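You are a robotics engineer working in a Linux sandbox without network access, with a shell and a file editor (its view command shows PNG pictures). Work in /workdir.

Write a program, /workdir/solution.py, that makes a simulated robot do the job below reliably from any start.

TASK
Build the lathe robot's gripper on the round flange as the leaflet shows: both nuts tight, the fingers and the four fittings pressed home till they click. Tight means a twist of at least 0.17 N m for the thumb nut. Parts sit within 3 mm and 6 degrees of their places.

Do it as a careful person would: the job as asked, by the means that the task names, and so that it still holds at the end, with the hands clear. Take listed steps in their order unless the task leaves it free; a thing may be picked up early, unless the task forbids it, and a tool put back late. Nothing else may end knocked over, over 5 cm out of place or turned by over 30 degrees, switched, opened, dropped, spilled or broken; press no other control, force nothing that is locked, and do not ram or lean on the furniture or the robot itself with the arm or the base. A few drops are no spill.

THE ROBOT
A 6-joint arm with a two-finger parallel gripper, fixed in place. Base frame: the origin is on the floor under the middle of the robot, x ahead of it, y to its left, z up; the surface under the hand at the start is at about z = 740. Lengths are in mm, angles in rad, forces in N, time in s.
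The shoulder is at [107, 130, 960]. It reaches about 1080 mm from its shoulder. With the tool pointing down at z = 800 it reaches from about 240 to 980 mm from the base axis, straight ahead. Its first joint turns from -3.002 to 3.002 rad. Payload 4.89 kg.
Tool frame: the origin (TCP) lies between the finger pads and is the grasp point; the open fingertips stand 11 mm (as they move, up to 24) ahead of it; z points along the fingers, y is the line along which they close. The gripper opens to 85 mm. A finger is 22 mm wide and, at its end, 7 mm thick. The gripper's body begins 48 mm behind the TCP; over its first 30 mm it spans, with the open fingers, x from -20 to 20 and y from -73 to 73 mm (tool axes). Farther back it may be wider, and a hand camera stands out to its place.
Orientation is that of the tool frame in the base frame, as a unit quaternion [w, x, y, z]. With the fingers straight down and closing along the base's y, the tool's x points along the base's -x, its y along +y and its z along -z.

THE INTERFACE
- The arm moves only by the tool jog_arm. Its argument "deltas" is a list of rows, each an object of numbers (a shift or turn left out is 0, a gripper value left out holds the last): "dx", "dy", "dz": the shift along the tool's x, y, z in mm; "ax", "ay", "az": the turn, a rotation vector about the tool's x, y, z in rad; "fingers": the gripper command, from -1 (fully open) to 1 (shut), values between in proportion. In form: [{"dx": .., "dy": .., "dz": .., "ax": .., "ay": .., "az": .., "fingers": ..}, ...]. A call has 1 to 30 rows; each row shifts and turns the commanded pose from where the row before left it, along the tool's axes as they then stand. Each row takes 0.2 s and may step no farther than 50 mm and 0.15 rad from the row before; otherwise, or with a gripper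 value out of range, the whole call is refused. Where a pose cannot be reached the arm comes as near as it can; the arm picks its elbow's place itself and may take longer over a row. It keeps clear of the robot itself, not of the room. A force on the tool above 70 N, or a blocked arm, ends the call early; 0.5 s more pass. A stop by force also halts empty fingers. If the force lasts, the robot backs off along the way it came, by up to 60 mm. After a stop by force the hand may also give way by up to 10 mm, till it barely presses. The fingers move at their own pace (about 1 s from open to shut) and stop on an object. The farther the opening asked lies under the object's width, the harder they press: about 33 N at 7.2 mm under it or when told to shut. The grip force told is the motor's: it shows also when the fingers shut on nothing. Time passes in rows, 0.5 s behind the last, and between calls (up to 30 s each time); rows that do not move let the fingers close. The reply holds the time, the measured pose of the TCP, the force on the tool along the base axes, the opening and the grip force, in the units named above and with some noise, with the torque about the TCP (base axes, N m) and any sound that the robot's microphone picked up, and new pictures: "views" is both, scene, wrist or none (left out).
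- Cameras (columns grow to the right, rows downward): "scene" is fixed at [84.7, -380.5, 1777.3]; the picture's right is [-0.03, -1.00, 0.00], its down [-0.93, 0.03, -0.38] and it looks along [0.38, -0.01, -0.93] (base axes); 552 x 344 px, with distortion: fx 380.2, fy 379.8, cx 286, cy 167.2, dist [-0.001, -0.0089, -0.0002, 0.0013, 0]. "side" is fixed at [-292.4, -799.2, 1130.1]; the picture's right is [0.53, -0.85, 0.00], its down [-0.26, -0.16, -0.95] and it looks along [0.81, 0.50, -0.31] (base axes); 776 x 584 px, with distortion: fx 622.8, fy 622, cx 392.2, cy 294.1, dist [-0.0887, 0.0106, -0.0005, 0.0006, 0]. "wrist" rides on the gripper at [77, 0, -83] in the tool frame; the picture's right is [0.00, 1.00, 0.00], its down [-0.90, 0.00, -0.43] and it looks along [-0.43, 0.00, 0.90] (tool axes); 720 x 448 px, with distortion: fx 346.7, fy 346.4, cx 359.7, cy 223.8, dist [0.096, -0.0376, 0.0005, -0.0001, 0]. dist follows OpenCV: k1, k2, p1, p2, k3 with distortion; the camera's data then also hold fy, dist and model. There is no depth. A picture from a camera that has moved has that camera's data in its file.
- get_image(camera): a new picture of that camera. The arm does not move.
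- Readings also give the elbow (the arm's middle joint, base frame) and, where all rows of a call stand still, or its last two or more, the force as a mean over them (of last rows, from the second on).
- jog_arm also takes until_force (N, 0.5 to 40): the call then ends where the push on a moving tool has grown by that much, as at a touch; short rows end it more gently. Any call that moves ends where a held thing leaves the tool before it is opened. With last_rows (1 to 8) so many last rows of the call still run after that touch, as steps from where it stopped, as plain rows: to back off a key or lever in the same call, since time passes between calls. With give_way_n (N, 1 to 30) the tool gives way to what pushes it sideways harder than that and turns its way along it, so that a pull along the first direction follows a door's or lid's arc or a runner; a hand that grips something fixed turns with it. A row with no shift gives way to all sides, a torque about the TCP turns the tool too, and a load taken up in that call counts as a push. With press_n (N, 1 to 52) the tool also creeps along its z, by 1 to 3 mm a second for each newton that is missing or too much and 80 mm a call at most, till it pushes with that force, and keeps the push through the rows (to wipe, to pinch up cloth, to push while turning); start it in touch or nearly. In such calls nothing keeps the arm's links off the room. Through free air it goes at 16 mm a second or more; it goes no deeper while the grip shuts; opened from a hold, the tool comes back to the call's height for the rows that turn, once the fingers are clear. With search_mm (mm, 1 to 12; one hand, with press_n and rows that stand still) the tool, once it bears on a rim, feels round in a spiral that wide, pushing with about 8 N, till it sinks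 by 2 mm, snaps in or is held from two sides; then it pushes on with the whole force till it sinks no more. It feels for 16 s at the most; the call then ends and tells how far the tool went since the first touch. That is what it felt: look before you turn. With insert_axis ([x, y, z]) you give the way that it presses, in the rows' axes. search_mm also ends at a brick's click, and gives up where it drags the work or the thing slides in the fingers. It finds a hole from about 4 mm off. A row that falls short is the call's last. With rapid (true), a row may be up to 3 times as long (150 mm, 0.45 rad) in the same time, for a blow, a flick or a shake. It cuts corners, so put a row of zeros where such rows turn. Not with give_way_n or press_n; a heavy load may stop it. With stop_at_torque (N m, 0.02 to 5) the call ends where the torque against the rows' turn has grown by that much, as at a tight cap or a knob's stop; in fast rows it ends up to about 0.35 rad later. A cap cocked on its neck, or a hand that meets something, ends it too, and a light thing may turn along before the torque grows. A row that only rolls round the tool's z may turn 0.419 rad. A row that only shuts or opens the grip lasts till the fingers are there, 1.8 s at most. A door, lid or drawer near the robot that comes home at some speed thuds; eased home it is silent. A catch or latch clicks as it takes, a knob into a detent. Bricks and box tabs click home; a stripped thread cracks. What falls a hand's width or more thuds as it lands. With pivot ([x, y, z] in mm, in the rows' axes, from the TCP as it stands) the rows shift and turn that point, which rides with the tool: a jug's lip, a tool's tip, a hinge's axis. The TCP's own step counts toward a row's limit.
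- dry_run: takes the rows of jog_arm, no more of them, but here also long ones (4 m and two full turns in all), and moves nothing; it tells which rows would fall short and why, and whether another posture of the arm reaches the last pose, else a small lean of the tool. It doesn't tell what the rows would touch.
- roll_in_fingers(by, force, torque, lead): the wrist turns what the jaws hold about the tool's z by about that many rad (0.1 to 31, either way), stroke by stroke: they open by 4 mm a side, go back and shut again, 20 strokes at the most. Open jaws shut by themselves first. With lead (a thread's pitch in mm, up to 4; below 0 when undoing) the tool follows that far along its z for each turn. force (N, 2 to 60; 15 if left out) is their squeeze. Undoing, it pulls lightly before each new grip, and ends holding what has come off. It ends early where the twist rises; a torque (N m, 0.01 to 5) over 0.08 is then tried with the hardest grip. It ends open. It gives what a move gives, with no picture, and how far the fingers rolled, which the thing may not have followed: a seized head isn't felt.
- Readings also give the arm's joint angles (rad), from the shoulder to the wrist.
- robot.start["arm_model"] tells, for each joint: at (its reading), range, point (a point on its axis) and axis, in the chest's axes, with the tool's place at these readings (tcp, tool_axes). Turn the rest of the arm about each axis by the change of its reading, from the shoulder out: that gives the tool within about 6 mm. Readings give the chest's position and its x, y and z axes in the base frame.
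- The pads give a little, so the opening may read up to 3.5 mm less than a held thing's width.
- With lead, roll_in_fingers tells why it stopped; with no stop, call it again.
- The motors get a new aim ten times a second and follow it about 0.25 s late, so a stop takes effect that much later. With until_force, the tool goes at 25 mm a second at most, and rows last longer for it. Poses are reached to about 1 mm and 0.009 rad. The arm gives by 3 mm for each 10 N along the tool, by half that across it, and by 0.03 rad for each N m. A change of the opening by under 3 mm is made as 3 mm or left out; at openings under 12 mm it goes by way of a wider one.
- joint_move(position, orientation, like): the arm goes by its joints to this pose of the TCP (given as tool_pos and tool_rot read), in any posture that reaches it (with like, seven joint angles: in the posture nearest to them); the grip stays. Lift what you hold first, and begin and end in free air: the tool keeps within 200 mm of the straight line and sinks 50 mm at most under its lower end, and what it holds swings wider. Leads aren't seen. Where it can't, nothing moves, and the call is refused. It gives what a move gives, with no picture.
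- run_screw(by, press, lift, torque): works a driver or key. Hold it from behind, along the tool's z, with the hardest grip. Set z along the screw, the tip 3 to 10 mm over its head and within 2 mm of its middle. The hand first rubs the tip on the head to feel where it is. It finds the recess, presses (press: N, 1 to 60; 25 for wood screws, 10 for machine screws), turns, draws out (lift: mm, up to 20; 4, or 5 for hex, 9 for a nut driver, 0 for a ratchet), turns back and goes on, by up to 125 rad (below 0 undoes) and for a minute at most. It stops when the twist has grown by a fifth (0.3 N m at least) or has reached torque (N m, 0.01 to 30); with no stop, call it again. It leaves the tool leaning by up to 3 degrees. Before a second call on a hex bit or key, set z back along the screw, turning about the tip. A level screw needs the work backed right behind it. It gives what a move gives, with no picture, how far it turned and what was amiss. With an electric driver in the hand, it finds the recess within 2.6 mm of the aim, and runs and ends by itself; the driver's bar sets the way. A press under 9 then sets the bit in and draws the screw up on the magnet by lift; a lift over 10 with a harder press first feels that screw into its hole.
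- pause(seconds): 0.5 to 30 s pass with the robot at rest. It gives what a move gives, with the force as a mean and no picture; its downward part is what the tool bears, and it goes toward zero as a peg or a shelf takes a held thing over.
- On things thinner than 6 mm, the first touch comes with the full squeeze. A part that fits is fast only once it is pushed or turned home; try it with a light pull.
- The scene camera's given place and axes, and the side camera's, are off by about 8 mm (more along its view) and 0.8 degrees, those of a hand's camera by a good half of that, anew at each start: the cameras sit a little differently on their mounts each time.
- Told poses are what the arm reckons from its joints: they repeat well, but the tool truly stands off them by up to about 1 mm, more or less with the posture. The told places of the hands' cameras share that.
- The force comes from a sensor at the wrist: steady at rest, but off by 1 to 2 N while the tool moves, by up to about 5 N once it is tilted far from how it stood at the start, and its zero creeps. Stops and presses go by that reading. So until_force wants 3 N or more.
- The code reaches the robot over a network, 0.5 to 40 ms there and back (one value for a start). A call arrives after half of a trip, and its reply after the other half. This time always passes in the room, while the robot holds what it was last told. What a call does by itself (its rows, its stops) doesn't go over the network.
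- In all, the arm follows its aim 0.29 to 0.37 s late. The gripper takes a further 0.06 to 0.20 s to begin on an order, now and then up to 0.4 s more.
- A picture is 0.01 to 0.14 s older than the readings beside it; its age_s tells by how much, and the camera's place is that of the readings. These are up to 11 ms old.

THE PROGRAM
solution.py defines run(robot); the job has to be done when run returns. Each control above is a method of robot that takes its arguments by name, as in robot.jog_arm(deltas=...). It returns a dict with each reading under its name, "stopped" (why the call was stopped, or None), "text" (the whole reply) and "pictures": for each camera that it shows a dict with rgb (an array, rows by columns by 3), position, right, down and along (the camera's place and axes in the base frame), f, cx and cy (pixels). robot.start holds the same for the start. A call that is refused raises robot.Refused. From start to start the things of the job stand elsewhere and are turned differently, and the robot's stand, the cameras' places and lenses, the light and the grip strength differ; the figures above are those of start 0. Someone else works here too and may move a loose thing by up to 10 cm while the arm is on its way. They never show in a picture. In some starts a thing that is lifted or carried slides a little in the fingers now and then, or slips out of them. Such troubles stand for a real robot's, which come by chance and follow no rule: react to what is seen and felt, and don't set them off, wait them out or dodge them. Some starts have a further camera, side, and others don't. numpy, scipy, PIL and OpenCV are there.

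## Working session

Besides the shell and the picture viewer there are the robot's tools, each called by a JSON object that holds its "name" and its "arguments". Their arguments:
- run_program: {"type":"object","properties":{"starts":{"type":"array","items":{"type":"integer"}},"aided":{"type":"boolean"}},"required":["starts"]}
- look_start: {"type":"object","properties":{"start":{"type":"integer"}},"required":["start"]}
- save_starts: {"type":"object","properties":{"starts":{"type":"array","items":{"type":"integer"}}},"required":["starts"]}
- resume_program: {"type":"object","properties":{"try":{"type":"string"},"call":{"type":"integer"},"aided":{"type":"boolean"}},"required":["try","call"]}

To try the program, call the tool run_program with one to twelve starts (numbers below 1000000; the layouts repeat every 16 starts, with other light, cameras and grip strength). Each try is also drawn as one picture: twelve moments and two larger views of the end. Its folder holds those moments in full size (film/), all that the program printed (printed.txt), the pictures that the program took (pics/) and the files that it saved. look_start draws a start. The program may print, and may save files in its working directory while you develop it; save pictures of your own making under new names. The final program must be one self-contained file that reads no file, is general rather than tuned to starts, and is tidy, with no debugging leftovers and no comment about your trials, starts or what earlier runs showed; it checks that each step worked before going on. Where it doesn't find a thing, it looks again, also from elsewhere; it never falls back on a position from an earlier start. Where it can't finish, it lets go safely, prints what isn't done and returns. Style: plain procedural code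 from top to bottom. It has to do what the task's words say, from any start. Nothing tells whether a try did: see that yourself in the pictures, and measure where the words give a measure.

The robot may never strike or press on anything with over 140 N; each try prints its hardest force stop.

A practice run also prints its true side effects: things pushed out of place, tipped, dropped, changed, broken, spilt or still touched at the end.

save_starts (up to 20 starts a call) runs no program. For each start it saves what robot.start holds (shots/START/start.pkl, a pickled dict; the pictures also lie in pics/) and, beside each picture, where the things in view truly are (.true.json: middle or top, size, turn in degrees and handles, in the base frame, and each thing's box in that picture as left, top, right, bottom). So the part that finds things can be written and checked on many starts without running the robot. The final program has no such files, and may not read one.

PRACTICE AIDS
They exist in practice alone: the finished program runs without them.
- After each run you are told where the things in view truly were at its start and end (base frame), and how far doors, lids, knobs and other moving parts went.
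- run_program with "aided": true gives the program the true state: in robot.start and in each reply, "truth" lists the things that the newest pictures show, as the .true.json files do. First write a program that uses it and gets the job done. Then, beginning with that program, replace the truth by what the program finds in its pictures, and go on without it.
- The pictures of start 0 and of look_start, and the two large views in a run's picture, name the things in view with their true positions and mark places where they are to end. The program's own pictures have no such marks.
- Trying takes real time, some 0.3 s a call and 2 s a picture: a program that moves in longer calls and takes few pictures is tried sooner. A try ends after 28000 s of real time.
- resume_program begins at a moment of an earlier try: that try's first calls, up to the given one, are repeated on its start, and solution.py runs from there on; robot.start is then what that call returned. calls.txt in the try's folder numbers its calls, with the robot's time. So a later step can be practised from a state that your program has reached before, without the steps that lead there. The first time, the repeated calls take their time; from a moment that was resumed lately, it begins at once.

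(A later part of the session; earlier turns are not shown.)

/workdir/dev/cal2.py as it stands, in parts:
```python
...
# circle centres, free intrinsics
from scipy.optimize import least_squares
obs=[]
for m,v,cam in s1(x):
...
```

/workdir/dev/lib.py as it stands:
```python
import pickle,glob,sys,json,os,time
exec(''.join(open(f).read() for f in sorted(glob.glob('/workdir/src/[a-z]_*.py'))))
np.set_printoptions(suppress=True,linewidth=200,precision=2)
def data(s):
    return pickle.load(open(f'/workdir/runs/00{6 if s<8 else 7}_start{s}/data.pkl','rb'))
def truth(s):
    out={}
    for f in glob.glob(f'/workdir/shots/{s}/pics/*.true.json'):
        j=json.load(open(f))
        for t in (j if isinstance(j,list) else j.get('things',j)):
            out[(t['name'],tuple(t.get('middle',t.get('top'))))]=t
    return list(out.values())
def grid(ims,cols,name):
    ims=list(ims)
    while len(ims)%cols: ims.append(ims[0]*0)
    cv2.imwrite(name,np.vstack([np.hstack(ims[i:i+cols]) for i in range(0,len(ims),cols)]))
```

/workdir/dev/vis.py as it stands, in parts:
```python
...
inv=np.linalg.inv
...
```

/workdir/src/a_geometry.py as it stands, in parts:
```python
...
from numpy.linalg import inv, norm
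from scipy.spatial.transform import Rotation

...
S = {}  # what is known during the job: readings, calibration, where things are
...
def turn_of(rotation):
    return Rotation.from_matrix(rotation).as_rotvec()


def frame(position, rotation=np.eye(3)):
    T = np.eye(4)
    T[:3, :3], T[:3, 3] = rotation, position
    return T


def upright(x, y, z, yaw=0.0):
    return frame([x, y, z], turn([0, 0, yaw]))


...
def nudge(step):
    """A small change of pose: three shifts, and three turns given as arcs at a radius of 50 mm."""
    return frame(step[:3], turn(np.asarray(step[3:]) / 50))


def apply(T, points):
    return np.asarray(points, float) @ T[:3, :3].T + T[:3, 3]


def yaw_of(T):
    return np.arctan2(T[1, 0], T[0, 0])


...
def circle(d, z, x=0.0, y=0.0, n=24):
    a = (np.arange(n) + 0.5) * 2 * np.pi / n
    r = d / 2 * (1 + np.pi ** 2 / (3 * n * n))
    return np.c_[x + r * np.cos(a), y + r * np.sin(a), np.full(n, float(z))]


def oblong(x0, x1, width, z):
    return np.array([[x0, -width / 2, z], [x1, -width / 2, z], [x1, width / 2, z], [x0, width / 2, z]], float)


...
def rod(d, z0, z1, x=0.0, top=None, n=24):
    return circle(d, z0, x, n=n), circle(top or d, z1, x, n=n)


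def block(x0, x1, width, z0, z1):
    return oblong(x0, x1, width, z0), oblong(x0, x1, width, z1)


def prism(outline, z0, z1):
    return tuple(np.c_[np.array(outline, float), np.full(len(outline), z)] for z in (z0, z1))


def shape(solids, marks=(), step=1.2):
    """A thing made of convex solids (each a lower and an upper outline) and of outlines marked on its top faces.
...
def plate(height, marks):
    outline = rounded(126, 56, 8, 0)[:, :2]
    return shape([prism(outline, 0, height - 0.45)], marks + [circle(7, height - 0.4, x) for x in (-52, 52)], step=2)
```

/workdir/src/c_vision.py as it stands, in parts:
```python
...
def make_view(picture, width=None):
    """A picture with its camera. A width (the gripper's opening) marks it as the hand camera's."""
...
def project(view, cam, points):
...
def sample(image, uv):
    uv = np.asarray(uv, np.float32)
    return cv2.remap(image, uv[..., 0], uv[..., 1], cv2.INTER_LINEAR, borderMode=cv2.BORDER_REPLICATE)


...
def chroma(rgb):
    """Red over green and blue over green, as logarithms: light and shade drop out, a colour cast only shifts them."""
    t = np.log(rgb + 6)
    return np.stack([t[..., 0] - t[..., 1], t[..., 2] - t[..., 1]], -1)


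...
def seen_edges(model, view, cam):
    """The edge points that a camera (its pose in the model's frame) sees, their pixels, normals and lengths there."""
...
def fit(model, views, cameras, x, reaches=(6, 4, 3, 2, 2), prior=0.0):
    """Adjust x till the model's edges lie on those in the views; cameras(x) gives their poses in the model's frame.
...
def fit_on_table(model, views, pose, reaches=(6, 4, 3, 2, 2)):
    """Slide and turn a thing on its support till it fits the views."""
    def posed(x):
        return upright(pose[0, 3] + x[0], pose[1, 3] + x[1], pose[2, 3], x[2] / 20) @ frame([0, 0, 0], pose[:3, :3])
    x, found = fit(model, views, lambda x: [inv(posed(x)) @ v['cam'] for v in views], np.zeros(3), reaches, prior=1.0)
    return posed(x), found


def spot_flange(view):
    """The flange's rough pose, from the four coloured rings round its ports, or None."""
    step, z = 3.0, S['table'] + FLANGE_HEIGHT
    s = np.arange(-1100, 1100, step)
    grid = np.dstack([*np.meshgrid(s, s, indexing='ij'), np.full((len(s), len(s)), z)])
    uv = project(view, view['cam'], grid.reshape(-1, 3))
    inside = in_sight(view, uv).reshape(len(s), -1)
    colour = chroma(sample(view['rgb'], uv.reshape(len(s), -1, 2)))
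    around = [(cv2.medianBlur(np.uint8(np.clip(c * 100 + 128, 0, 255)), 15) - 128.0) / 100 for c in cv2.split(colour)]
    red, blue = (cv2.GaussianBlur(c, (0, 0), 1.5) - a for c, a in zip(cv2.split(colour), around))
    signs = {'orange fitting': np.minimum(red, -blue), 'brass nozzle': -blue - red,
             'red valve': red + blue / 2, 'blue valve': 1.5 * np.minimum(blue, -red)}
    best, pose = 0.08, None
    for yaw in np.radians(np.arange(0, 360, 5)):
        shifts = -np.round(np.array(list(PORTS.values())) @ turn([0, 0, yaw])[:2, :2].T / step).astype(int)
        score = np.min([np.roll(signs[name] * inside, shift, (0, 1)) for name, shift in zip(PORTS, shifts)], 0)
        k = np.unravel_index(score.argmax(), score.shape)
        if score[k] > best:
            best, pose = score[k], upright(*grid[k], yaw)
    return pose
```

View /workdir/dev/o.png

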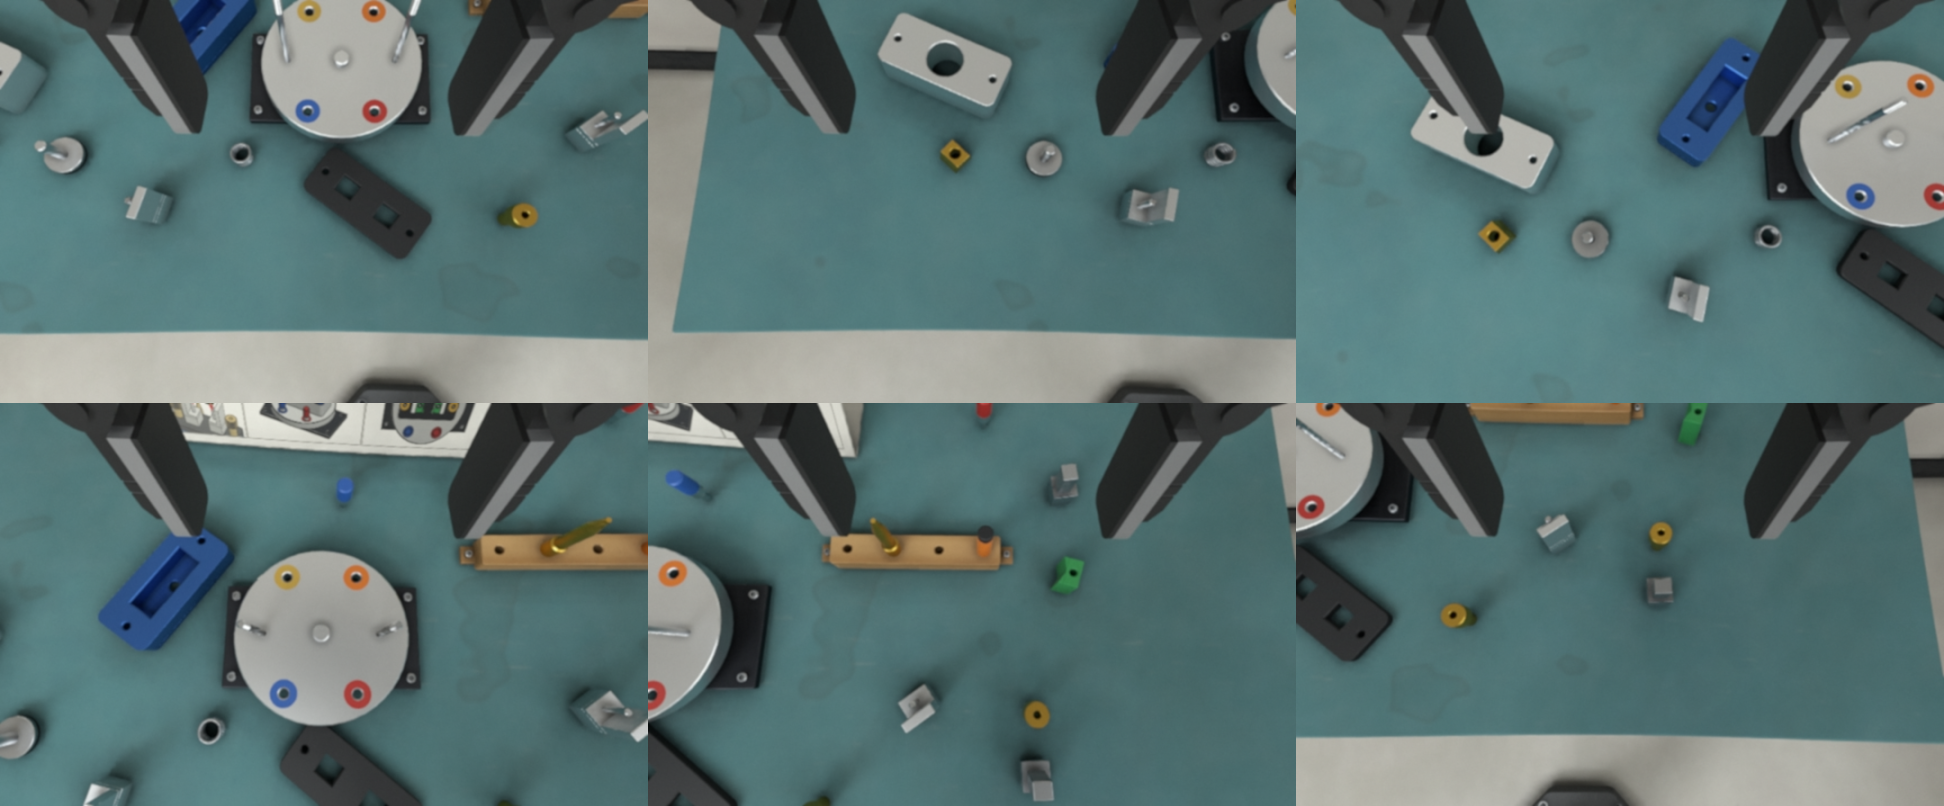

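```bash
cd /workdir && cat > src/b_parts.py <<'EOF'


# ---------------------------------------------------------------- the parts, the fixtures and the hand

def pad_shape():
    lips = [prism([(-5, 0), (-5, 13), (-9.3, 13)], 0, 32), prism([(-5, 0), (-9.3, -13), (-5, -13)], 0, 32)]
    return shape([block(-5, 9, 26, 0, 32)] + lips, [circle(6.8, 32, 2.1)])


def valve_shape():
    return shape([rod(7.6, 0, 12), rod(13.6, 12, 22), rod(16, 22, 38.8)])


SHAPES = {
    'orange fitting': shape([rod(7.6, 0, 12), rod(14, 12, 49.2), rod(14, 49.2, 56.5)]),
    'brass nozzle': shape([rod(7.6, 0, 12), rod(16, 12, 27.5), rod(12, 27.5, 59), rod(12, 59, 77, top=4)]),
    'red valve': valve_shape(),
    'blue valve': valve_shape(),
    'spring': shape([rod(21.1, 1, 12.7)], [circle(16.7, 12.7)]),
    'housing': plate(30, [circle(36.6, 29.6)]),
    'piston': shape([rod(35.6, 0, 9.5), rod(10, 9.5, 35)]),
    'jaw guide': plate(24, [oblong(-33.8, 33.8, 25, 23.6)]),
    'wedge': shape([(oblong(-12, 12, 24, 0), oblong(-8.5, 8.5, 24, 15.7))], [circle(11, 15.7)]),
    'jaw': shape([(oblong(-7.7, 12.3, 24, 0), oblong(-12, 12.3, 24, 17)), block(-4.6, 9.3, 16, 17, 41.5)]),
    'cover': plate(8, [oblong(13.3, 34.7, 17.7, 7.6), oblong(-34.7, -13.3, 17.7, 7.6)]),
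    'nut': shape([rod(13.6, 0, 19.5), rod(22, 19.5, 32.1)], [circle(6.6, 33)]),
    'finger': shape([block(-12, 12, 28, 0, 20), block(4.2, 12, 28, 20, 47.6), rod(5.8, 20, 41.2, -3.7)]),
    'pad': pad_shape(),
}

FLANGE_HEIGHT = 36.2
PORTS = {'orange fitting': (32, 52), 'brass nozzle': (-32, 52), 'red valve': (32, -52), 'blue valve': (-32, -52)}
RINGS = shape([], [circle(24, 0, x, y, n=32) for x, y in PORTS.values()])


def fingertip(width):
    return np.interp(width, [0, 12, 21, 30, 42, 55, 68, 85], [24.1, 24.0, 23.6, 23.2, 21.7, 19.5, 16.5, 10.6])


def finger_boxes(width):
    """One finger at this opening as boxes in the tool's frame: half its width in x, then its spans in y and z."""
    y, z = width / 2, fingertip(width)
    return [(11, y, y + 7.5, z - 38, z), (8, y, y + 13, z - 38, z - 5), (20, y, y + 15, -70, z - 38),
            (14, y, y + 32, -70, z - 44), (14, y, y / 2 + 51, -70, z - 58)]
EOF
cat >> dev/lib.py <<'EOF'
def truth(s):
    out={}
    for f in glob.glob(f'/workdir/shots/{s}/pics/*.true.json'):
        for t in json.load(open(f))['things']: out[(t['name'],tuple(t['centre']))]=t
    return list(out.values())
def overlay(model,views,pose,size=200,pad=12,text=None):
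    out=[]
    for view in views:
        _,uv,n,_=seen_edges(model,view,inv(pose)@view['cam'])
        if len(uv)<5: continue
        c=(uv.min(0)+uv.max(0))/2; half=(uv.max(0)-uv.min(0)).max()/2+pad
        k=size/(2*half)
        M=np.array([[-k,0,size/2+k*c[0]],[0,-k,size/2+k*c[1]]])
        im=cv2.warpAffine(view['rgb'][:,:,::-1].astype(np.uint8),M,(size,size),flags=cv2.INTER_CUBIC)
        for p in uv@M[:,:2].T+M[:,2]: cv2.circle(im,(int(p[0]*16),int(p[1]*16)),10,(255,0,255),-1,cv2.LINE_AA,4)
        if text: cv2.putText(im,text,(2,12),0,0.4,(0,255,255),1)
        out.append(im)
    return out
EOF
cat > dev/cal3.py <<'EOF'
from lib import *
out={}
for s in range(16):
    d=data(s);S.update(table=740.,correction=np.eye(4))
    S['mount']=np.mean([inv(v[2])@make_view(v[1])['told'] for v in d['views']],0)
    views=[make_view(v[1],v[3]) for v in d['views'][:8]]
    t=time.time()
    F=spot_flange(views[0])
    F,q=fit_on_table(RINGS,views[:1],F,(10,8,6,4,3,2))
    def cams(x): return [inv(F@upright(*x[:3],x[3]/50))@v['told']@nudge(x[4:]) for v in views]
    x,q=fit(RINGS,views,cams,np.zeros(10),(14,14,10,10,8,6,4,3,2,2),prior=0.1)
    F=F@upright(*x[:3],x[3]/50);C=nudge(x[4:])
    res=[]
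    for v in views:
        v['cam']=v['told']@C
        P,qq=fit_on_table(RINGS,[v],F,(2,2));res.append(norm((P-F)[:2,3]))
    print(s,F[:3,3],round(np.degrees(yaw_of(F)),2),x[4:7],np.degrees(x[7:]/50),round(q,2),np.array(res),round(time.time()-t,1))
    out[s]=(F,C,S['mount'])
pickle.dump(out,open('cals.pkl','wb'))
EOF
cd dev && python cal3.py
```

```text
0 [ 487.22 -346.02  775.67] -135.06 [ 2.68 -0.68 -2.04] [-0.17 -0.28  0.12] 0.92 [0.14 0.06 0.18 0.25 0.05 0.1  0.12 0.09] 0.9
1 [ 523.48 -382.2   776.59] -135.06 [ 3.23 -0.55  2.84] [-0.12 -0.01  0.04] 0.9 [0.22 0.12 0.19 0.08 0.11 0.15 0.1  0.03] 0.8
2 [ 558.73 -416.72  775.96] -135.0 [-2.47  2.47 -6.29] [ 0.11  0.85 -0.6 ] 0.82 [0.37 0.32 0.15 0.19 0.23 0.12 0.08 0.1 ] 0.5
3 [ 558.53 -345.65  775.58] -134.97 [-5.55 -2.43  3.78] [-0.25  0.53  0.49] 0.88 [0.26 0.13 0.09 0.44 0.17 0.08 0.18 0.17] 0.6
4 [ 699.97 -417.52  775.37] -135.16 [ 1.71 -1.2   7.87] [ 0.18 -0.1  -0.33] 0.68 [0.53 0.15 0.4  0.63 0.46 0.39 0.25 0.35] 0.8
5 [ 487.38 -346.32  776.11] -135.04 [-7.17 -0.42 -2.52] [0.19 0.14 0.01] 0.89 [0.28 0.09 0.06 0.07 0.14 0.09 0.22 0.13] 0.6
6 [ 594.14 -452.72  776.02] -134.94 [-0.9  -0.85  1.27] [-0.16 -0.21  0.12] 0.84 [0.33 0.16 0.19 0.23 0.13 0.15 0.16 0.22] 0.8
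7 [ 593.67 -309.89  775.67] -134.96 [ 2.81 -1.45  4.04] [ 0.26 -0.01 -0.34] 0.77 [0.52 0.55 0.42 0.21 0.11 0.27 0.39 0.18] 0.6
8 [ 593.62 -311.14  776.13] -135.03 [-0.01  0.85 -4.6 ] [-0.23 -0.41 -0.06] 0.87 [0.21 0.18 0.14 0.2  0.05 0.07 0.08 0.21] 0.6
9 [ 452.55 -382.27  775.74] -134.98 [-3.25  0.55  2.61] [0.1  0.27 0.23] 0.76 [0.18 0.3  0.33 0.26 0.3  0.22 0.25 0.33] 0.6
10 [ 593.52 -311.38  776.11] -135.06 [-3.95 -0.92  4.89] [0.05 0.52 0.07] 0.85 [0.35 0.22 0.26 0.14 0.11 0.1  0.15 0.26] 0.6
11 [ 558.39 -347.59  776.04] -135.17 [-2.33  0.54  4.56] [0.21 0.16 0.35] 0.76 [0.25 0.11 0.11 0.35 0.2  0.29 0.22 0.45] 0.6
12 [ 629.04 -422.52  777.8 ] -135.03 [ 1.19 -0.14 -7.84] [ 0.4   0.11 -0.02] 0.51 [0.29 0.07 0.09 0.3  0.94 0.38 0.04 0.36] 0.8
13 [ 558.83 -346.21  776.14] -134.91 [ 2.45 -1.14 -5.98] [ 0.02 -0.37 -0.17] 0.87 [0.21 0.33 0.21 0.15 0.62 0.07 0.17 0.07] 0.6
14 [ 559.55 -345.93  776.02] -134.92 [-0.3  -3.84 -2.62] [-0.18  0.07  0.06] 0.86 [0.27 0.15 0.14 0.22 0.27 0.19 0.07 0.15] 0.8
15 [ 594.57 -452.38  776.1 ] -134.98 [-4.48  0.56  3.65] [-0.21  0.23  0.18] 0.77 [0.6  0.97 0.26 0.55 0.13 0.15 0.13 0.45] 0.5
```

```bash
cd /workdir/dev && cat >> lib.py <<'EOF'
def setup(s):
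    d=data(s);F,C,M=pickle.load(open('/workdir/dev/cals.pkl','rb'))[s]
    S.clear();S.update(table=F[2,3]-36,correction=C,mount=M,flange=F)
    return [make_view(v[1],v[3]) for v in d['views']]
EOF
python -c "
from lib import *
for s in range(16):
    V=setup(s);F=S['flange']
    g=[np.median(chroma(sample(v['rgb'],project(v,v['cam'],apply(F,circle(60,0)))[None]))[0],0) for v in V[:8]]
    b=[np.median(sample(v['rgb'],project(v,v['cam'],apply(F,circle(60,0)))[None])[0]) for v in V[:8]]
    t=[np.median(chroma(v['rgb'])[v['clear']>0],0) for v in V[8:]]
    tb=[np.median(v['rgb'][...,1][v['clear']>0]) for v in V[8:]]
    print(s,np.mean(g,0),np.std(g,0),np.mean(t,0)-np.mean(g,0),np.std(t,0),np.int32(b),np.int32(tb))
"
```

```text
0 [ 0.03 -0.04] [0.   0.01] [-0.33  0.03] [0.01 0.  ] [140 140 168 165 155 148 153 137] [ 97 122 107 106  99 113]
1 [ 0.04 -0.07] [0. 0.] [-0.33  0.03] [0.01 0.  ] [130 141 147 159 158 136 142 141] [ 99 115 104 107 100  96]
2 [ 0.01 -0.08] [0. 0.] [-0.34  0.03] [0.01 0.  ] [122 135 148 136 146 133 129 132] [ 98  97 103  87  96  96]
3 [ 0.04 -0.09] [0.   0.01] [-0.34  0.03] [0.01 0.01] [148 166 173 192 181 169 165 151] [127 132 120 127 115 107]
4 [-0.   -0.03] [0. 0.] [-0.34  0.04] [0. 0.] [159 161 169 168 168 157 146 146] [122 117 125 113 106 107]
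5 [ 0.01 -0.09] [0.   0.01] [-0.33  0.03] [0.01 0.  ] [129 152 167 160 151 143 150 135] [100 119 109  94  98  95]
6 [-0.02 -0.04] [0.   0.01] [-0.34  0.03] [0.01 0.  ] [116 144 154 147 135 131 152 131] [ 99 112  92  87  95 103]
7 [ 0.01 -0.04] [0.   0.01] [-0.33  0.03] [0.01 0.  ] [153 162 163 164 168 141 148 146] [116 121 109 102 115 107]
8 [ 0.08 -0.07] [0. 0.] [-0.33  0.03] [0.01 0.  ] [155 146 175 155 150 138 155 156] [112 118 113 106  94 105]
9 [ 0.03 -0.07] [0. 0.] [-0.33  0.03] [0.01 0.  ] [152 164 192 188 176 164 159 162] [112 124 138 111 106 120]
10 [ 0.04 -0.04] [0.   0.01] [-0.33  0.03] [0.01 0.  ] [132 145 160 143 140 144 133 132] [ 93 104  91  91  89  94]
11 [ 0.04 -0.1 ] [0.   0.01] [-0.33  0.03] [0.01 0.  ] [134 147 158 162 139 139 127 139] [ 89 104 100 100  97 103]
12 [ 0.1  -0.16] [0.   0.01] [-0.33  0.02] [0. 0.] [140 161 167 178 156 149 152 152] [103 122 112 104 108 128]
13 [-0.01  0.  ] [0.   0.01] [-0.34  0.04] [0.01 0.  ] [150 154 145 147 166 141 154 136] [102 111  99 104  96  96]
14 [-0.03 -0.02] [0.   0.01] [-0.34  0.03] [0.01 0.  ] [147 164 166 166 158 152 160 156] [107 133 122 112  99 107]
15 [ 0.04 -0.01] [0.   0.01] [-0.33  0.04] [0. 0.] [139 162 151 155 152 161 163 144] [100 118 112 102 101 105]
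```

{"name": "save_starts", "arguments": {"starts": [16,33,50,67,100,1001,20002,333333]}}

```text
shots/16: start.pkl, pics/000_scene.true.json, pics/000_wrist.true.json, pics/000_side.true.json
shots/33: start.pkl, pics/000_scene.true.json, pics/000_wrist.true.json, pics/000_side.true.json
shots/50: start.pkl, pics/000_scene.true.json, pics/000_wrist.true.json, pics/000_side.true.json
shots/67: start.pkl, pics/000_scene.true.json, pics/000_wrist.true.json, pics/000_side.true.json
shots/100: start.pkl, pics/000_scene.true.json, pics/000_wrist.true.json, pics/000_side.true.json
shots/1001: start.pkl, pics/000_scene.true.json, pics/000_wrist.true.json, pics/000_side.true.json
shots/20002: start.pkl, pics/000_scene.true.json, pics/000_wrist.true.json, pics/000_side.true.json
shots/333333: start.pkl, pics/000_scene.true.json, pics/000_wrist.true.json, pics/000_side.true.json
```

```bash
cd /workdir/dev && python -c "
from lib import *
ims=[]
for s in [16,33,50,67,100,1001,20002,333333,0]:
    st=pickle.load(open(f'../shots/{s}/start.pkl','rb'))
    ims.append(cv2.resize(st['pictures']['scene']['rgb'][:,:,::-1],(552,344)))
    a={(t['name'],tuple(t['centre'])) for t in truth(s)};b={(t['name'],tuple(t['centre'])) for t in truth(s%16)}
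    print(s,len(a),len(a&b),st['tool_pos'],st['chest position'])
grid(ims,3,'o.png')
print(st['arm_model'])
"
```

```text
16 16 16 [522.0, -341.2, 1049.1] [-0.1, -0.0, 960.0]
33 16 6 [240.5, -473.6, 1083.9] [0.0, -0.0, 960.1]
50 16 16 [205.4, -483.7, 1030.1] [0.0, 0.1, 960.2]
67 16 16 [577.1, 59.9, 1046.7] [0.0, -0.1, 960.0]
100 16 16 [230.6, -438.9, 1084.6] [0.3, -0.2, 960.0]
1001 16 16 [371.3, -261.8, 1108.3] [0.2, 0.1, 960.0]
20002 16 13 [528.0, -278.8, 1085.8] [0.0, -0.0, 960.0]
333333 16 16 [182.6, -529.8, 1118.2] [-0.0, 0.0, 960.0]
0 16 16 [559.1, -37.1, 1052.3] [0.0, -0.1, 960.0]
{'at': [-0.34453, 0.00279, 0.0, 1.8017, 1.8031, 1.57115, -0.34348], 'range': [[-2.96706, 2.96706], [-1.65806, 1.95477], [0.0, 0.0], [0.03491, 2.86234], [-1.15192, 4.76475], [-2.96706, 2.96706], [-3.05433, 3.05433]], 'point': [[60.0, 0.0, 0.0], [106.6, 129.9, 0.0], [106.6, 129.9, 0.0], [63.5, 6.2, 425.0], [422.4, -122.6, 334.3], [465.3, -3.0, 334.2], [559.3, -36.8, 234.1]], 'axis': [[0.0, 0.0, 1.0], [0.3377, 0.9413, 0.0], [0.0, 0.0, 0.0], [0.3377, 0.9413, 0.0], [-0.3377, -0.9413, 0.0], [-0.9413, 0.3377, 0.0013], [-0.0013, 0.0001, -1.0]], 'slides': [False, False, False, False, False, False, False], 'tcp': [559.1, -36.8, 92.1], 'tool_axes': [[-1.0, 0.001, 0.0013], [0.001, 1.0, 0.0001], [-0.0013, 0.0001, -1.0]]}
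```

View /workdir/dev/o.png

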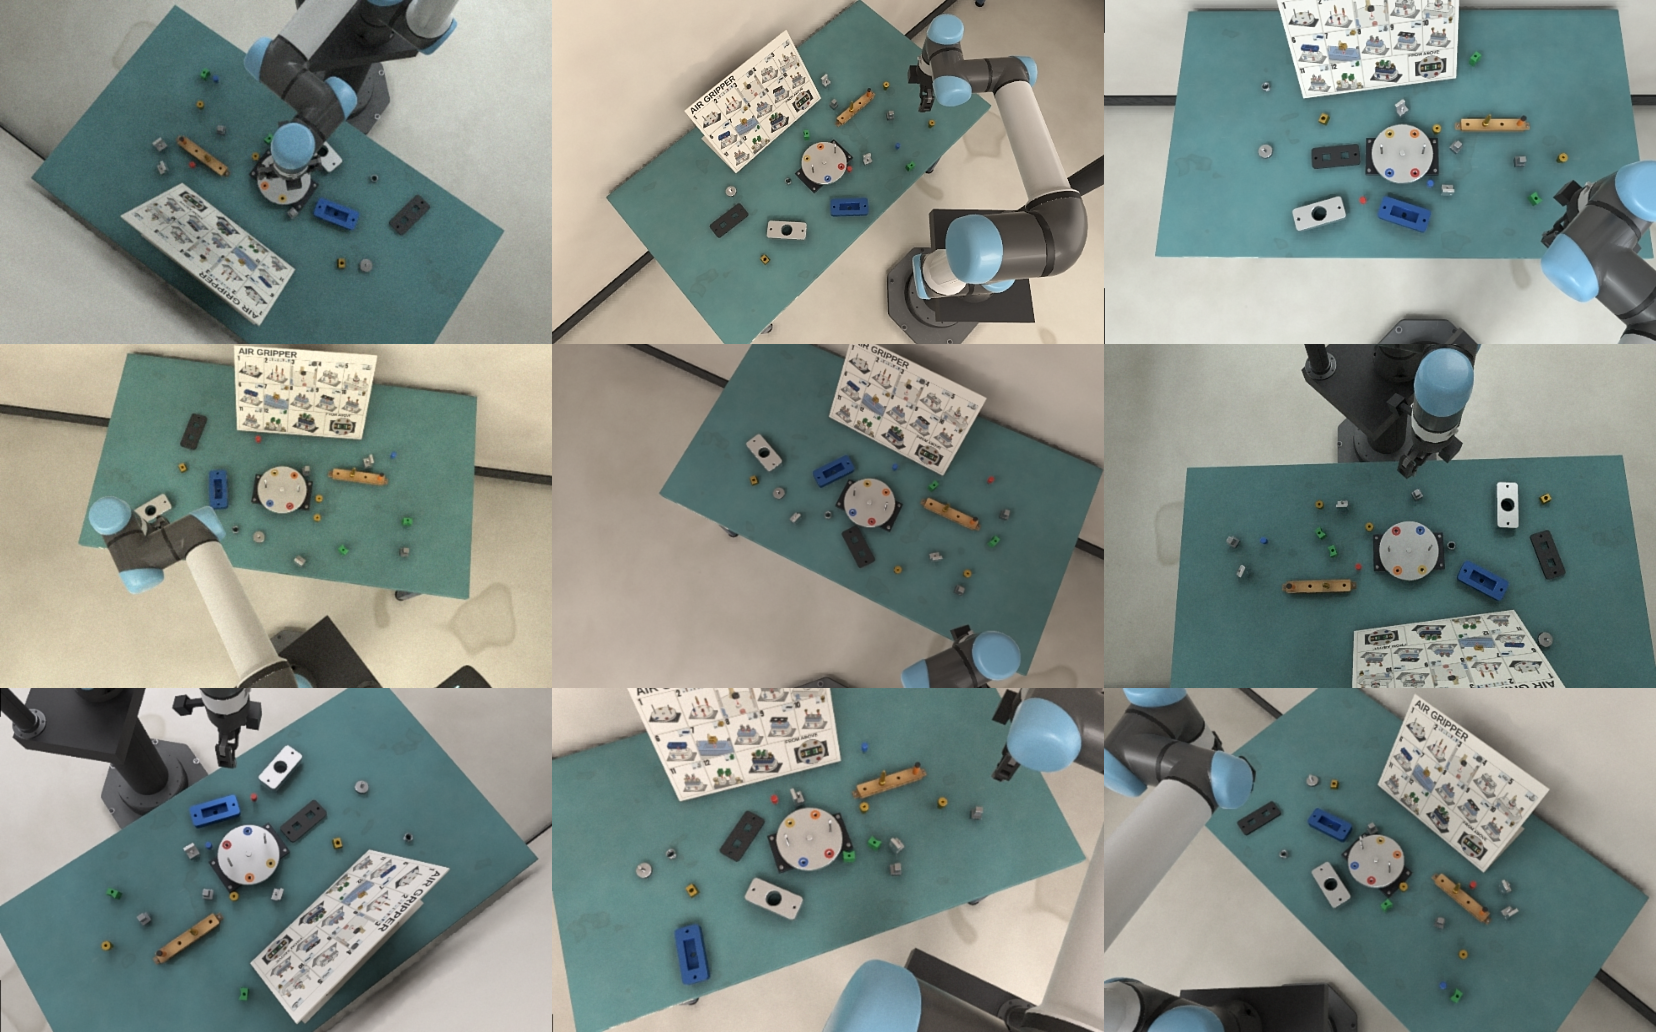

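```bash
cd /workdir/dev && cat > t4.py <<'EOF'
from lib import *
COL={'table':(-.33,.03),'grey': (0, 0), 'brass': (.28,-1.1), 'green': (-.93,-.77), 'blue': (-.6,.66), 'red': (1.17,.03), 'wood': (.28,-.42), 'orange': (.6,-.87)}
pal=np.uint8([(60,60,60),(255,255,255),(0,220,220),(0,200,0),(255,60,0),(0,0,255),(120,160,200),(0,128,255)])
ims=[]
for s,k in ((12,1),(9,4),(4,4)):
    V=setup(s);F=S['flange']
    g=np.mean([np.median(chroma(sample(v['rgb'],project(v,v['cam'],apply(F,circle(60,0)))[None]))[0],0) for v in V[:8]],0)
    v=V[8+k]
    c=chroma(cv2.GaussianBlur(v['rgb'],(0,0),0.8))-g
    lab=norm(c[:,:,None]-np.array(list(COL.values())),axis=3).argmin(2)
    ims+=[v['rgb'][::-1,::-1,::-1].astype(np.uint8),(pal[lab]*v['clear'][...,None])[::-1,::-1]]
grid(ims,2,'o.png')
EOF
python t4.py
```

```text
(no output)
```

View /workdir/dev/o.png

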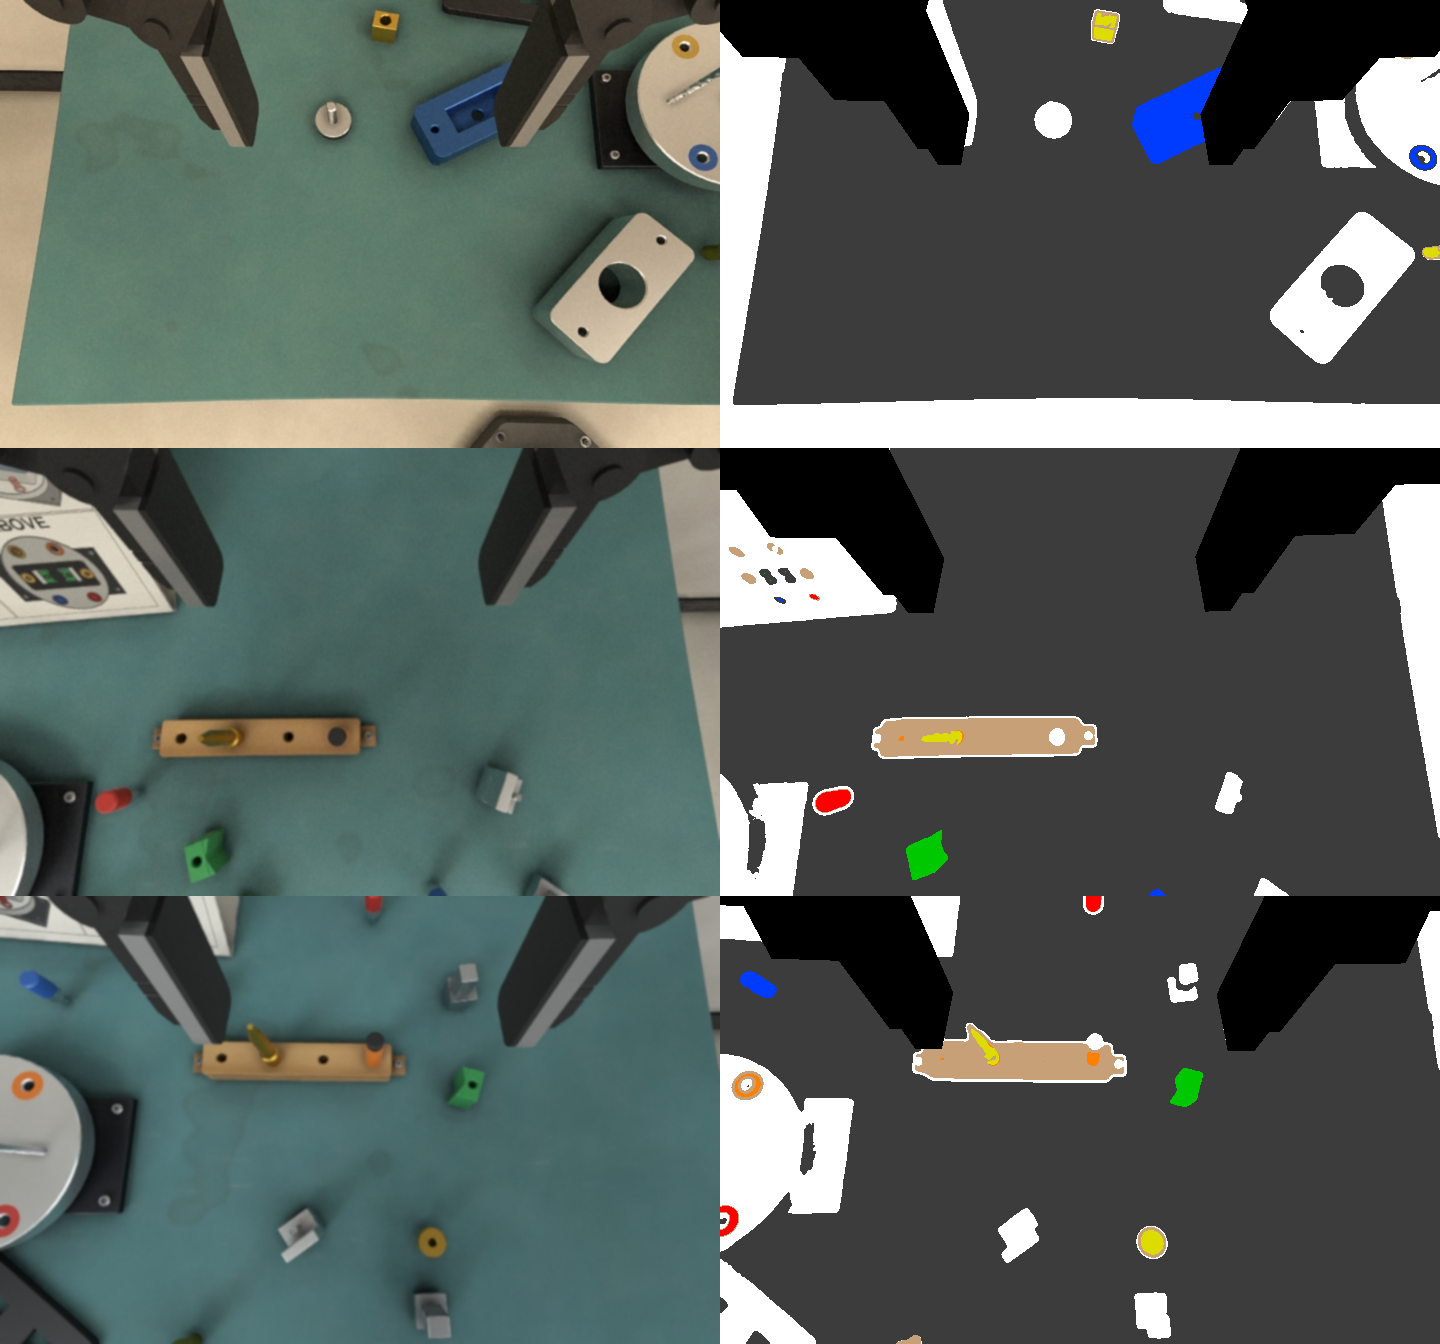

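```bash
cd /workdir && python - <<'EOF'
import re
p='src/c_vision.py';t=open(p).read()
i=t.index('def spot_flange')
spot=t[i:];t=t[:i]
t+='''def edge_maps(view):
    """For each of eight directions, how clear an edge across it is at each pixel."""
    if 'maps' not in view:
        level = 8 * cv2.GaussianBlur(view['rgb'], (0, 0), 3) + 200
        gx, gy = (cv2.Sobel(view['rgb'], -1, *order) / level for order in ((1, 0), (0, 1)))
        a, b, size = (gx * gx - gy * gy).sum(2), 2 * (gx * gy).sum(2), (gx * gx + gy * gy).sum(2) + 1e-9
        strength = np.sqrt(size) / (np.sqrt(size) + 0.08) * view['clear']
        view['maps'] = np.array([strength * (0.5 + (a * np.cos(t) + b * np.sin(t)) / size / 2) ** 3
                                 for t in np.arange(8) * np.pi / 4], np.float32)
    return view['maps']


def search(model, views, poses, radius, step):
    """Slide each pose to where the model's edges agree best with the views. Returns the poses, the best first."""
    s = np.arange(-radius, radius + 0.1, step)
    shifts = np.array([(x, y, 0) for x in s for y in s])
    results = []
    for pose in poses:
        total, weight = np.zeros(len(shifts)), 1e-9
        for view in views:
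            seen = seen_edges(model, view, inv(pose) @ view['cam'])
            points, uv, normal, length = (a[::len(a) // 120 + 1] for a in seen)
            rates = np.array([project(view, view['cam'], apply(pose, points) + d) - uv for d in np.eye(3)])
            u, v = np.rint(uv + np.tensordot(shifts, rates, 1)).astype(int).transpose(2, 0, 1)
            k = np.rint(np.arctan2(normal[:, 1], normal[:, 0]) * 8 / np.pi).astype(int) % 8
            h, w = view['clear'].shape
            total += edge_maps(view)[k, np.clip(v, 0, h - 1), np.clip(u, 0, w - 1)] @ length
            weight += length.sum()
        results.append((total.max() / weight, frame(shifts[total.argmax()]) @ pose))
    return [pose for _, pose in sorted(results, key=lambda r: -r[0])]


'''+spot+'''

def calibrate(views, flange):
    """Find the flange's pose and how the hand camera sits on its mount, from views of the rings from all round."""
    middles = np.array([(x, y, 0.0) for x, y in PORTS.values()])
    pixels = []
    for view in views:
        tries = [flange @ upright(0, 0, 0, yaw) for yaw in np.radians([-4, -2, 0, 2, 4])]
        pose, _ = fit_on_table(RINGS, [view], search(RINGS, [view], tries, 27, 1.5)[0])
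        pixels.append(project(view, view['cam'], apply(pose, middles)))

    def cameras(x):
        return [inv(flange @ upright(*x[:3], x[3] / 50)) @ view['told'] @ nudge(x[4:]) for view in views]

    def misses(x):
        return np.ravel([project(view, cam, middles) - uv for view, cam, uv in zip(views, cameras(x), pixels)])

    x, found = fit(RINGS, views, cameras, least_squares(misses, np.zeros(10), loss='soft_l1').x, (4, 3, 2, 2))
    return flange @ upright(*x[:3], x[3] / 50), nudge(x[4:]), found
'''
open(p,'w').write(t)
p='src/a_geometry.py';t=open(p).read()
t=t.replace('from scipy.spatial.transform','from scipy.optimize import least_squares\nfrom scipy.spatial.transform')
open(p,'w').write(t)
EOF
cat > dev/cal3.py <<'EOF'
from lib import *
out={}
for s in range(16):
    d=data(s);S.update(table=740.,correction=np.eye(4))
    S['mount']=np.mean([inv(v[2])@make_view(v[1])['told'] for v in d['views']],0)
    views=[make_view(v[1],v[3]) for v in d['views'][:8]]
    t=time.time()
    F,C,q=calibrate(views,spot_flange(views[0]))
    res=[]
    for v in views:
        v['cam']=v['told']@C
        P,qq=fit_on_table(RINGS,[v],F,(2,2));res.append(norm((P-F)[:2,3]))
    print(s,F[:3,3],round(np.degrees(yaw_of(F)),2),C[:3,3],np.degrees(turn_of(C[:3,:3])),round(q,2),np.array(res),round(time.time()-t,1))
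    out[s]=(F,C,S['mount'])
pickle.dump(out,open('cals.pkl','wb'))
EOF
cd dev && python cal3.py
```

```text
0 [ 487.22 -346.03  775.67] -135.06 [ 2.69 -0.68 -2.04] [-0.17 -0.28  0.12] 0.92 [0.14 0.06 0.18 0.25 0.05 0.1  0.11 0.09] 1.3
1 [ 523.48 -382.2   776.58] -135.06 [ 3.24 -0.56  2.84] [-0.12 -0.02  0.04] 0.9 [0.22 0.12 0.19 0.09 0.11 0.15 0.11 0.03] 1.0
2 [ 558.73 -416.72  775.98] -135.0 [-2.47  2.51 -6.31] [ 0.12  0.85 -0.6 ] 0.82 [0.37 0.33 0.15 0.19 0.23 0.12 0.08 0.1 ] 1.0
3 [ 558.53 -345.65  775.58] -134.97 [-5.57 -2.44  3.79] [-0.25  0.54  0.49] 0.88 [0.26 0.13 0.09 0.44 0.17 0.07 0.18 0.17] 1.0
4 [ 699.97 -417.52  775.35] -135.15 [ 1.73 -1.22  7.9 ] [ 0.18 -0.11 -0.33] 0.68 [0.53 0.15 0.39 0.64 0.46 0.38 0.25 0.36] 1.0
5 [ 487.38 -346.32  776.11] -135.03 [-7.19 -0.42 -2.52] [0.19 0.15 0.01] 0.89 [0.27 0.09 0.06 0.07 0.14 0.09 0.22 0.13] 0.9
6 [ 594.14 -452.72  776.02] -134.94 [-0.9  -0.86  1.27] [-0.16 -0.2   0.12] 0.84 [0.33 0.16 0.19 0.23 0.13 0.15 0.16 0.22] 0.9
7 [ 593.67 -309.89  775.66] -134.96 [ 2.82 -1.46  4.05] [ 0.26 -0.01 -0.34] 0.77 [0.51 0.55 0.42 0.2  0.11 0.27 0.39 0.18] 0.9
8 [ 593.62 -311.14  776.14] -135.03 [-0.01  0.86 -4.61] [-0.23 -0.41 -0.06] 0.87 [0.21 0.18 0.15 0.2  0.05 0.07 0.08 0.21] 1.0
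9 [ 452.55 -382.27  775.73] -134.98 [-3.27  0.54  2.62] [0.1  0.28 0.23] 0.76 [0.18 0.3  0.34 0.26 0.3  0.22 0.24 0.34] 1.0
10 [ 593.52 -311.38  776.1 ] -135.06 [-3.96 -0.93  4.9 ] [0.05 0.53 0.07] 0.85 [0.35 0.21 0.26 0.14 0.11 0.1  0.15 0.26] 1.0
11 [ 558.39 -347.59  776.02] -135.16 [-2.36  0.53  4.58] [0.21 0.17 0.35] 0.76 [0.24 0.11 0.12 0.34 0.2  0.3  0.21 0.45] 1.0
12 [ 629.58 -417.3   776.02] -135.03 [ 4.96 -4.46 -7.75] [ 0.27  0.15 -0.03] 0.9 [0.1  0.13 0.11 0.14 0.31 0.09 0.1  0.17] 1.0
13 [ 558.83 -346.21  776.15] -134.91 [ 2.46 -1.14 -5.99] [ 0.02 -0.37 -0.17] 0.87 [0.21 0.33 0.21 0.14 0.62 0.07 0.18 0.07] 1.0
14 [ 559.55 -345.93  776.02] -134.92 [-0.3  -3.85 -2.62] [-0.18  0.06  0.06] 0.86 [0.27 0.15 0.14 0.22 0.27 0.19 0.07 0.15] 1.0
15 [ 594.57 -452.38  776.09] -134.98 [-4.53  0.55  3.67] [-0.21  0.24  0.18] 0.77 [0.58 0.99 0.26 0.54 0.13 0.15 0.14 0.45] 1.1
```

```bash
cd /workdir && python - <<'EOF'
p='src/b_parts.py';t=open(p).read()
t=t.replace('''    'pad': pad_shape(),
}
''','''    'pad': pad_shape(),
    'flange': shape([block(-92, 92, 100, -36, -28), rod(156, -28, 0, n=48), rod(14, 0, 6), rod(6, 0, 76, -52), rod(6, 0, 76, 52)]),
    'rack': shape([block(-84.5, 84.5, 30, 0, 17.2)], [circle(9, 17.2, x) for x in RACK_HOLES], step=2),
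    'leaflet': shape([(oblong(-210, 210, 3, 0), oblong(-210, 210, 3, 0) + [0, 153, 255])], step=4),
}
''').replace("SHAPES = {","RACK_HOLES = (-67.5, -22.5, 22.5, 67.5)\nSHAPES = {").replace('FLANGE_HEIGHT = 36.2','FLANGE_HEIGHT = 36.0')
open(p,'w').write(t)
EOF
cat > dev/t5.py <<'EOF'
from lib import *
ims=[]
V=setup(0);F=S['flange']
ims=overlay(SHAPES['flange'],[V[0],V[3],V[4]],F,size=600)
for k in (3,10,12):
    ims.append(cv2.resize(V[k]['rgb'][::-1,::-1,::-1].astype(np.uint8)[:,136:584],(600,600)))
grid(ims,3,'o.png')
EOF
cd dev; python t5.py
```

```text
(no output)
```

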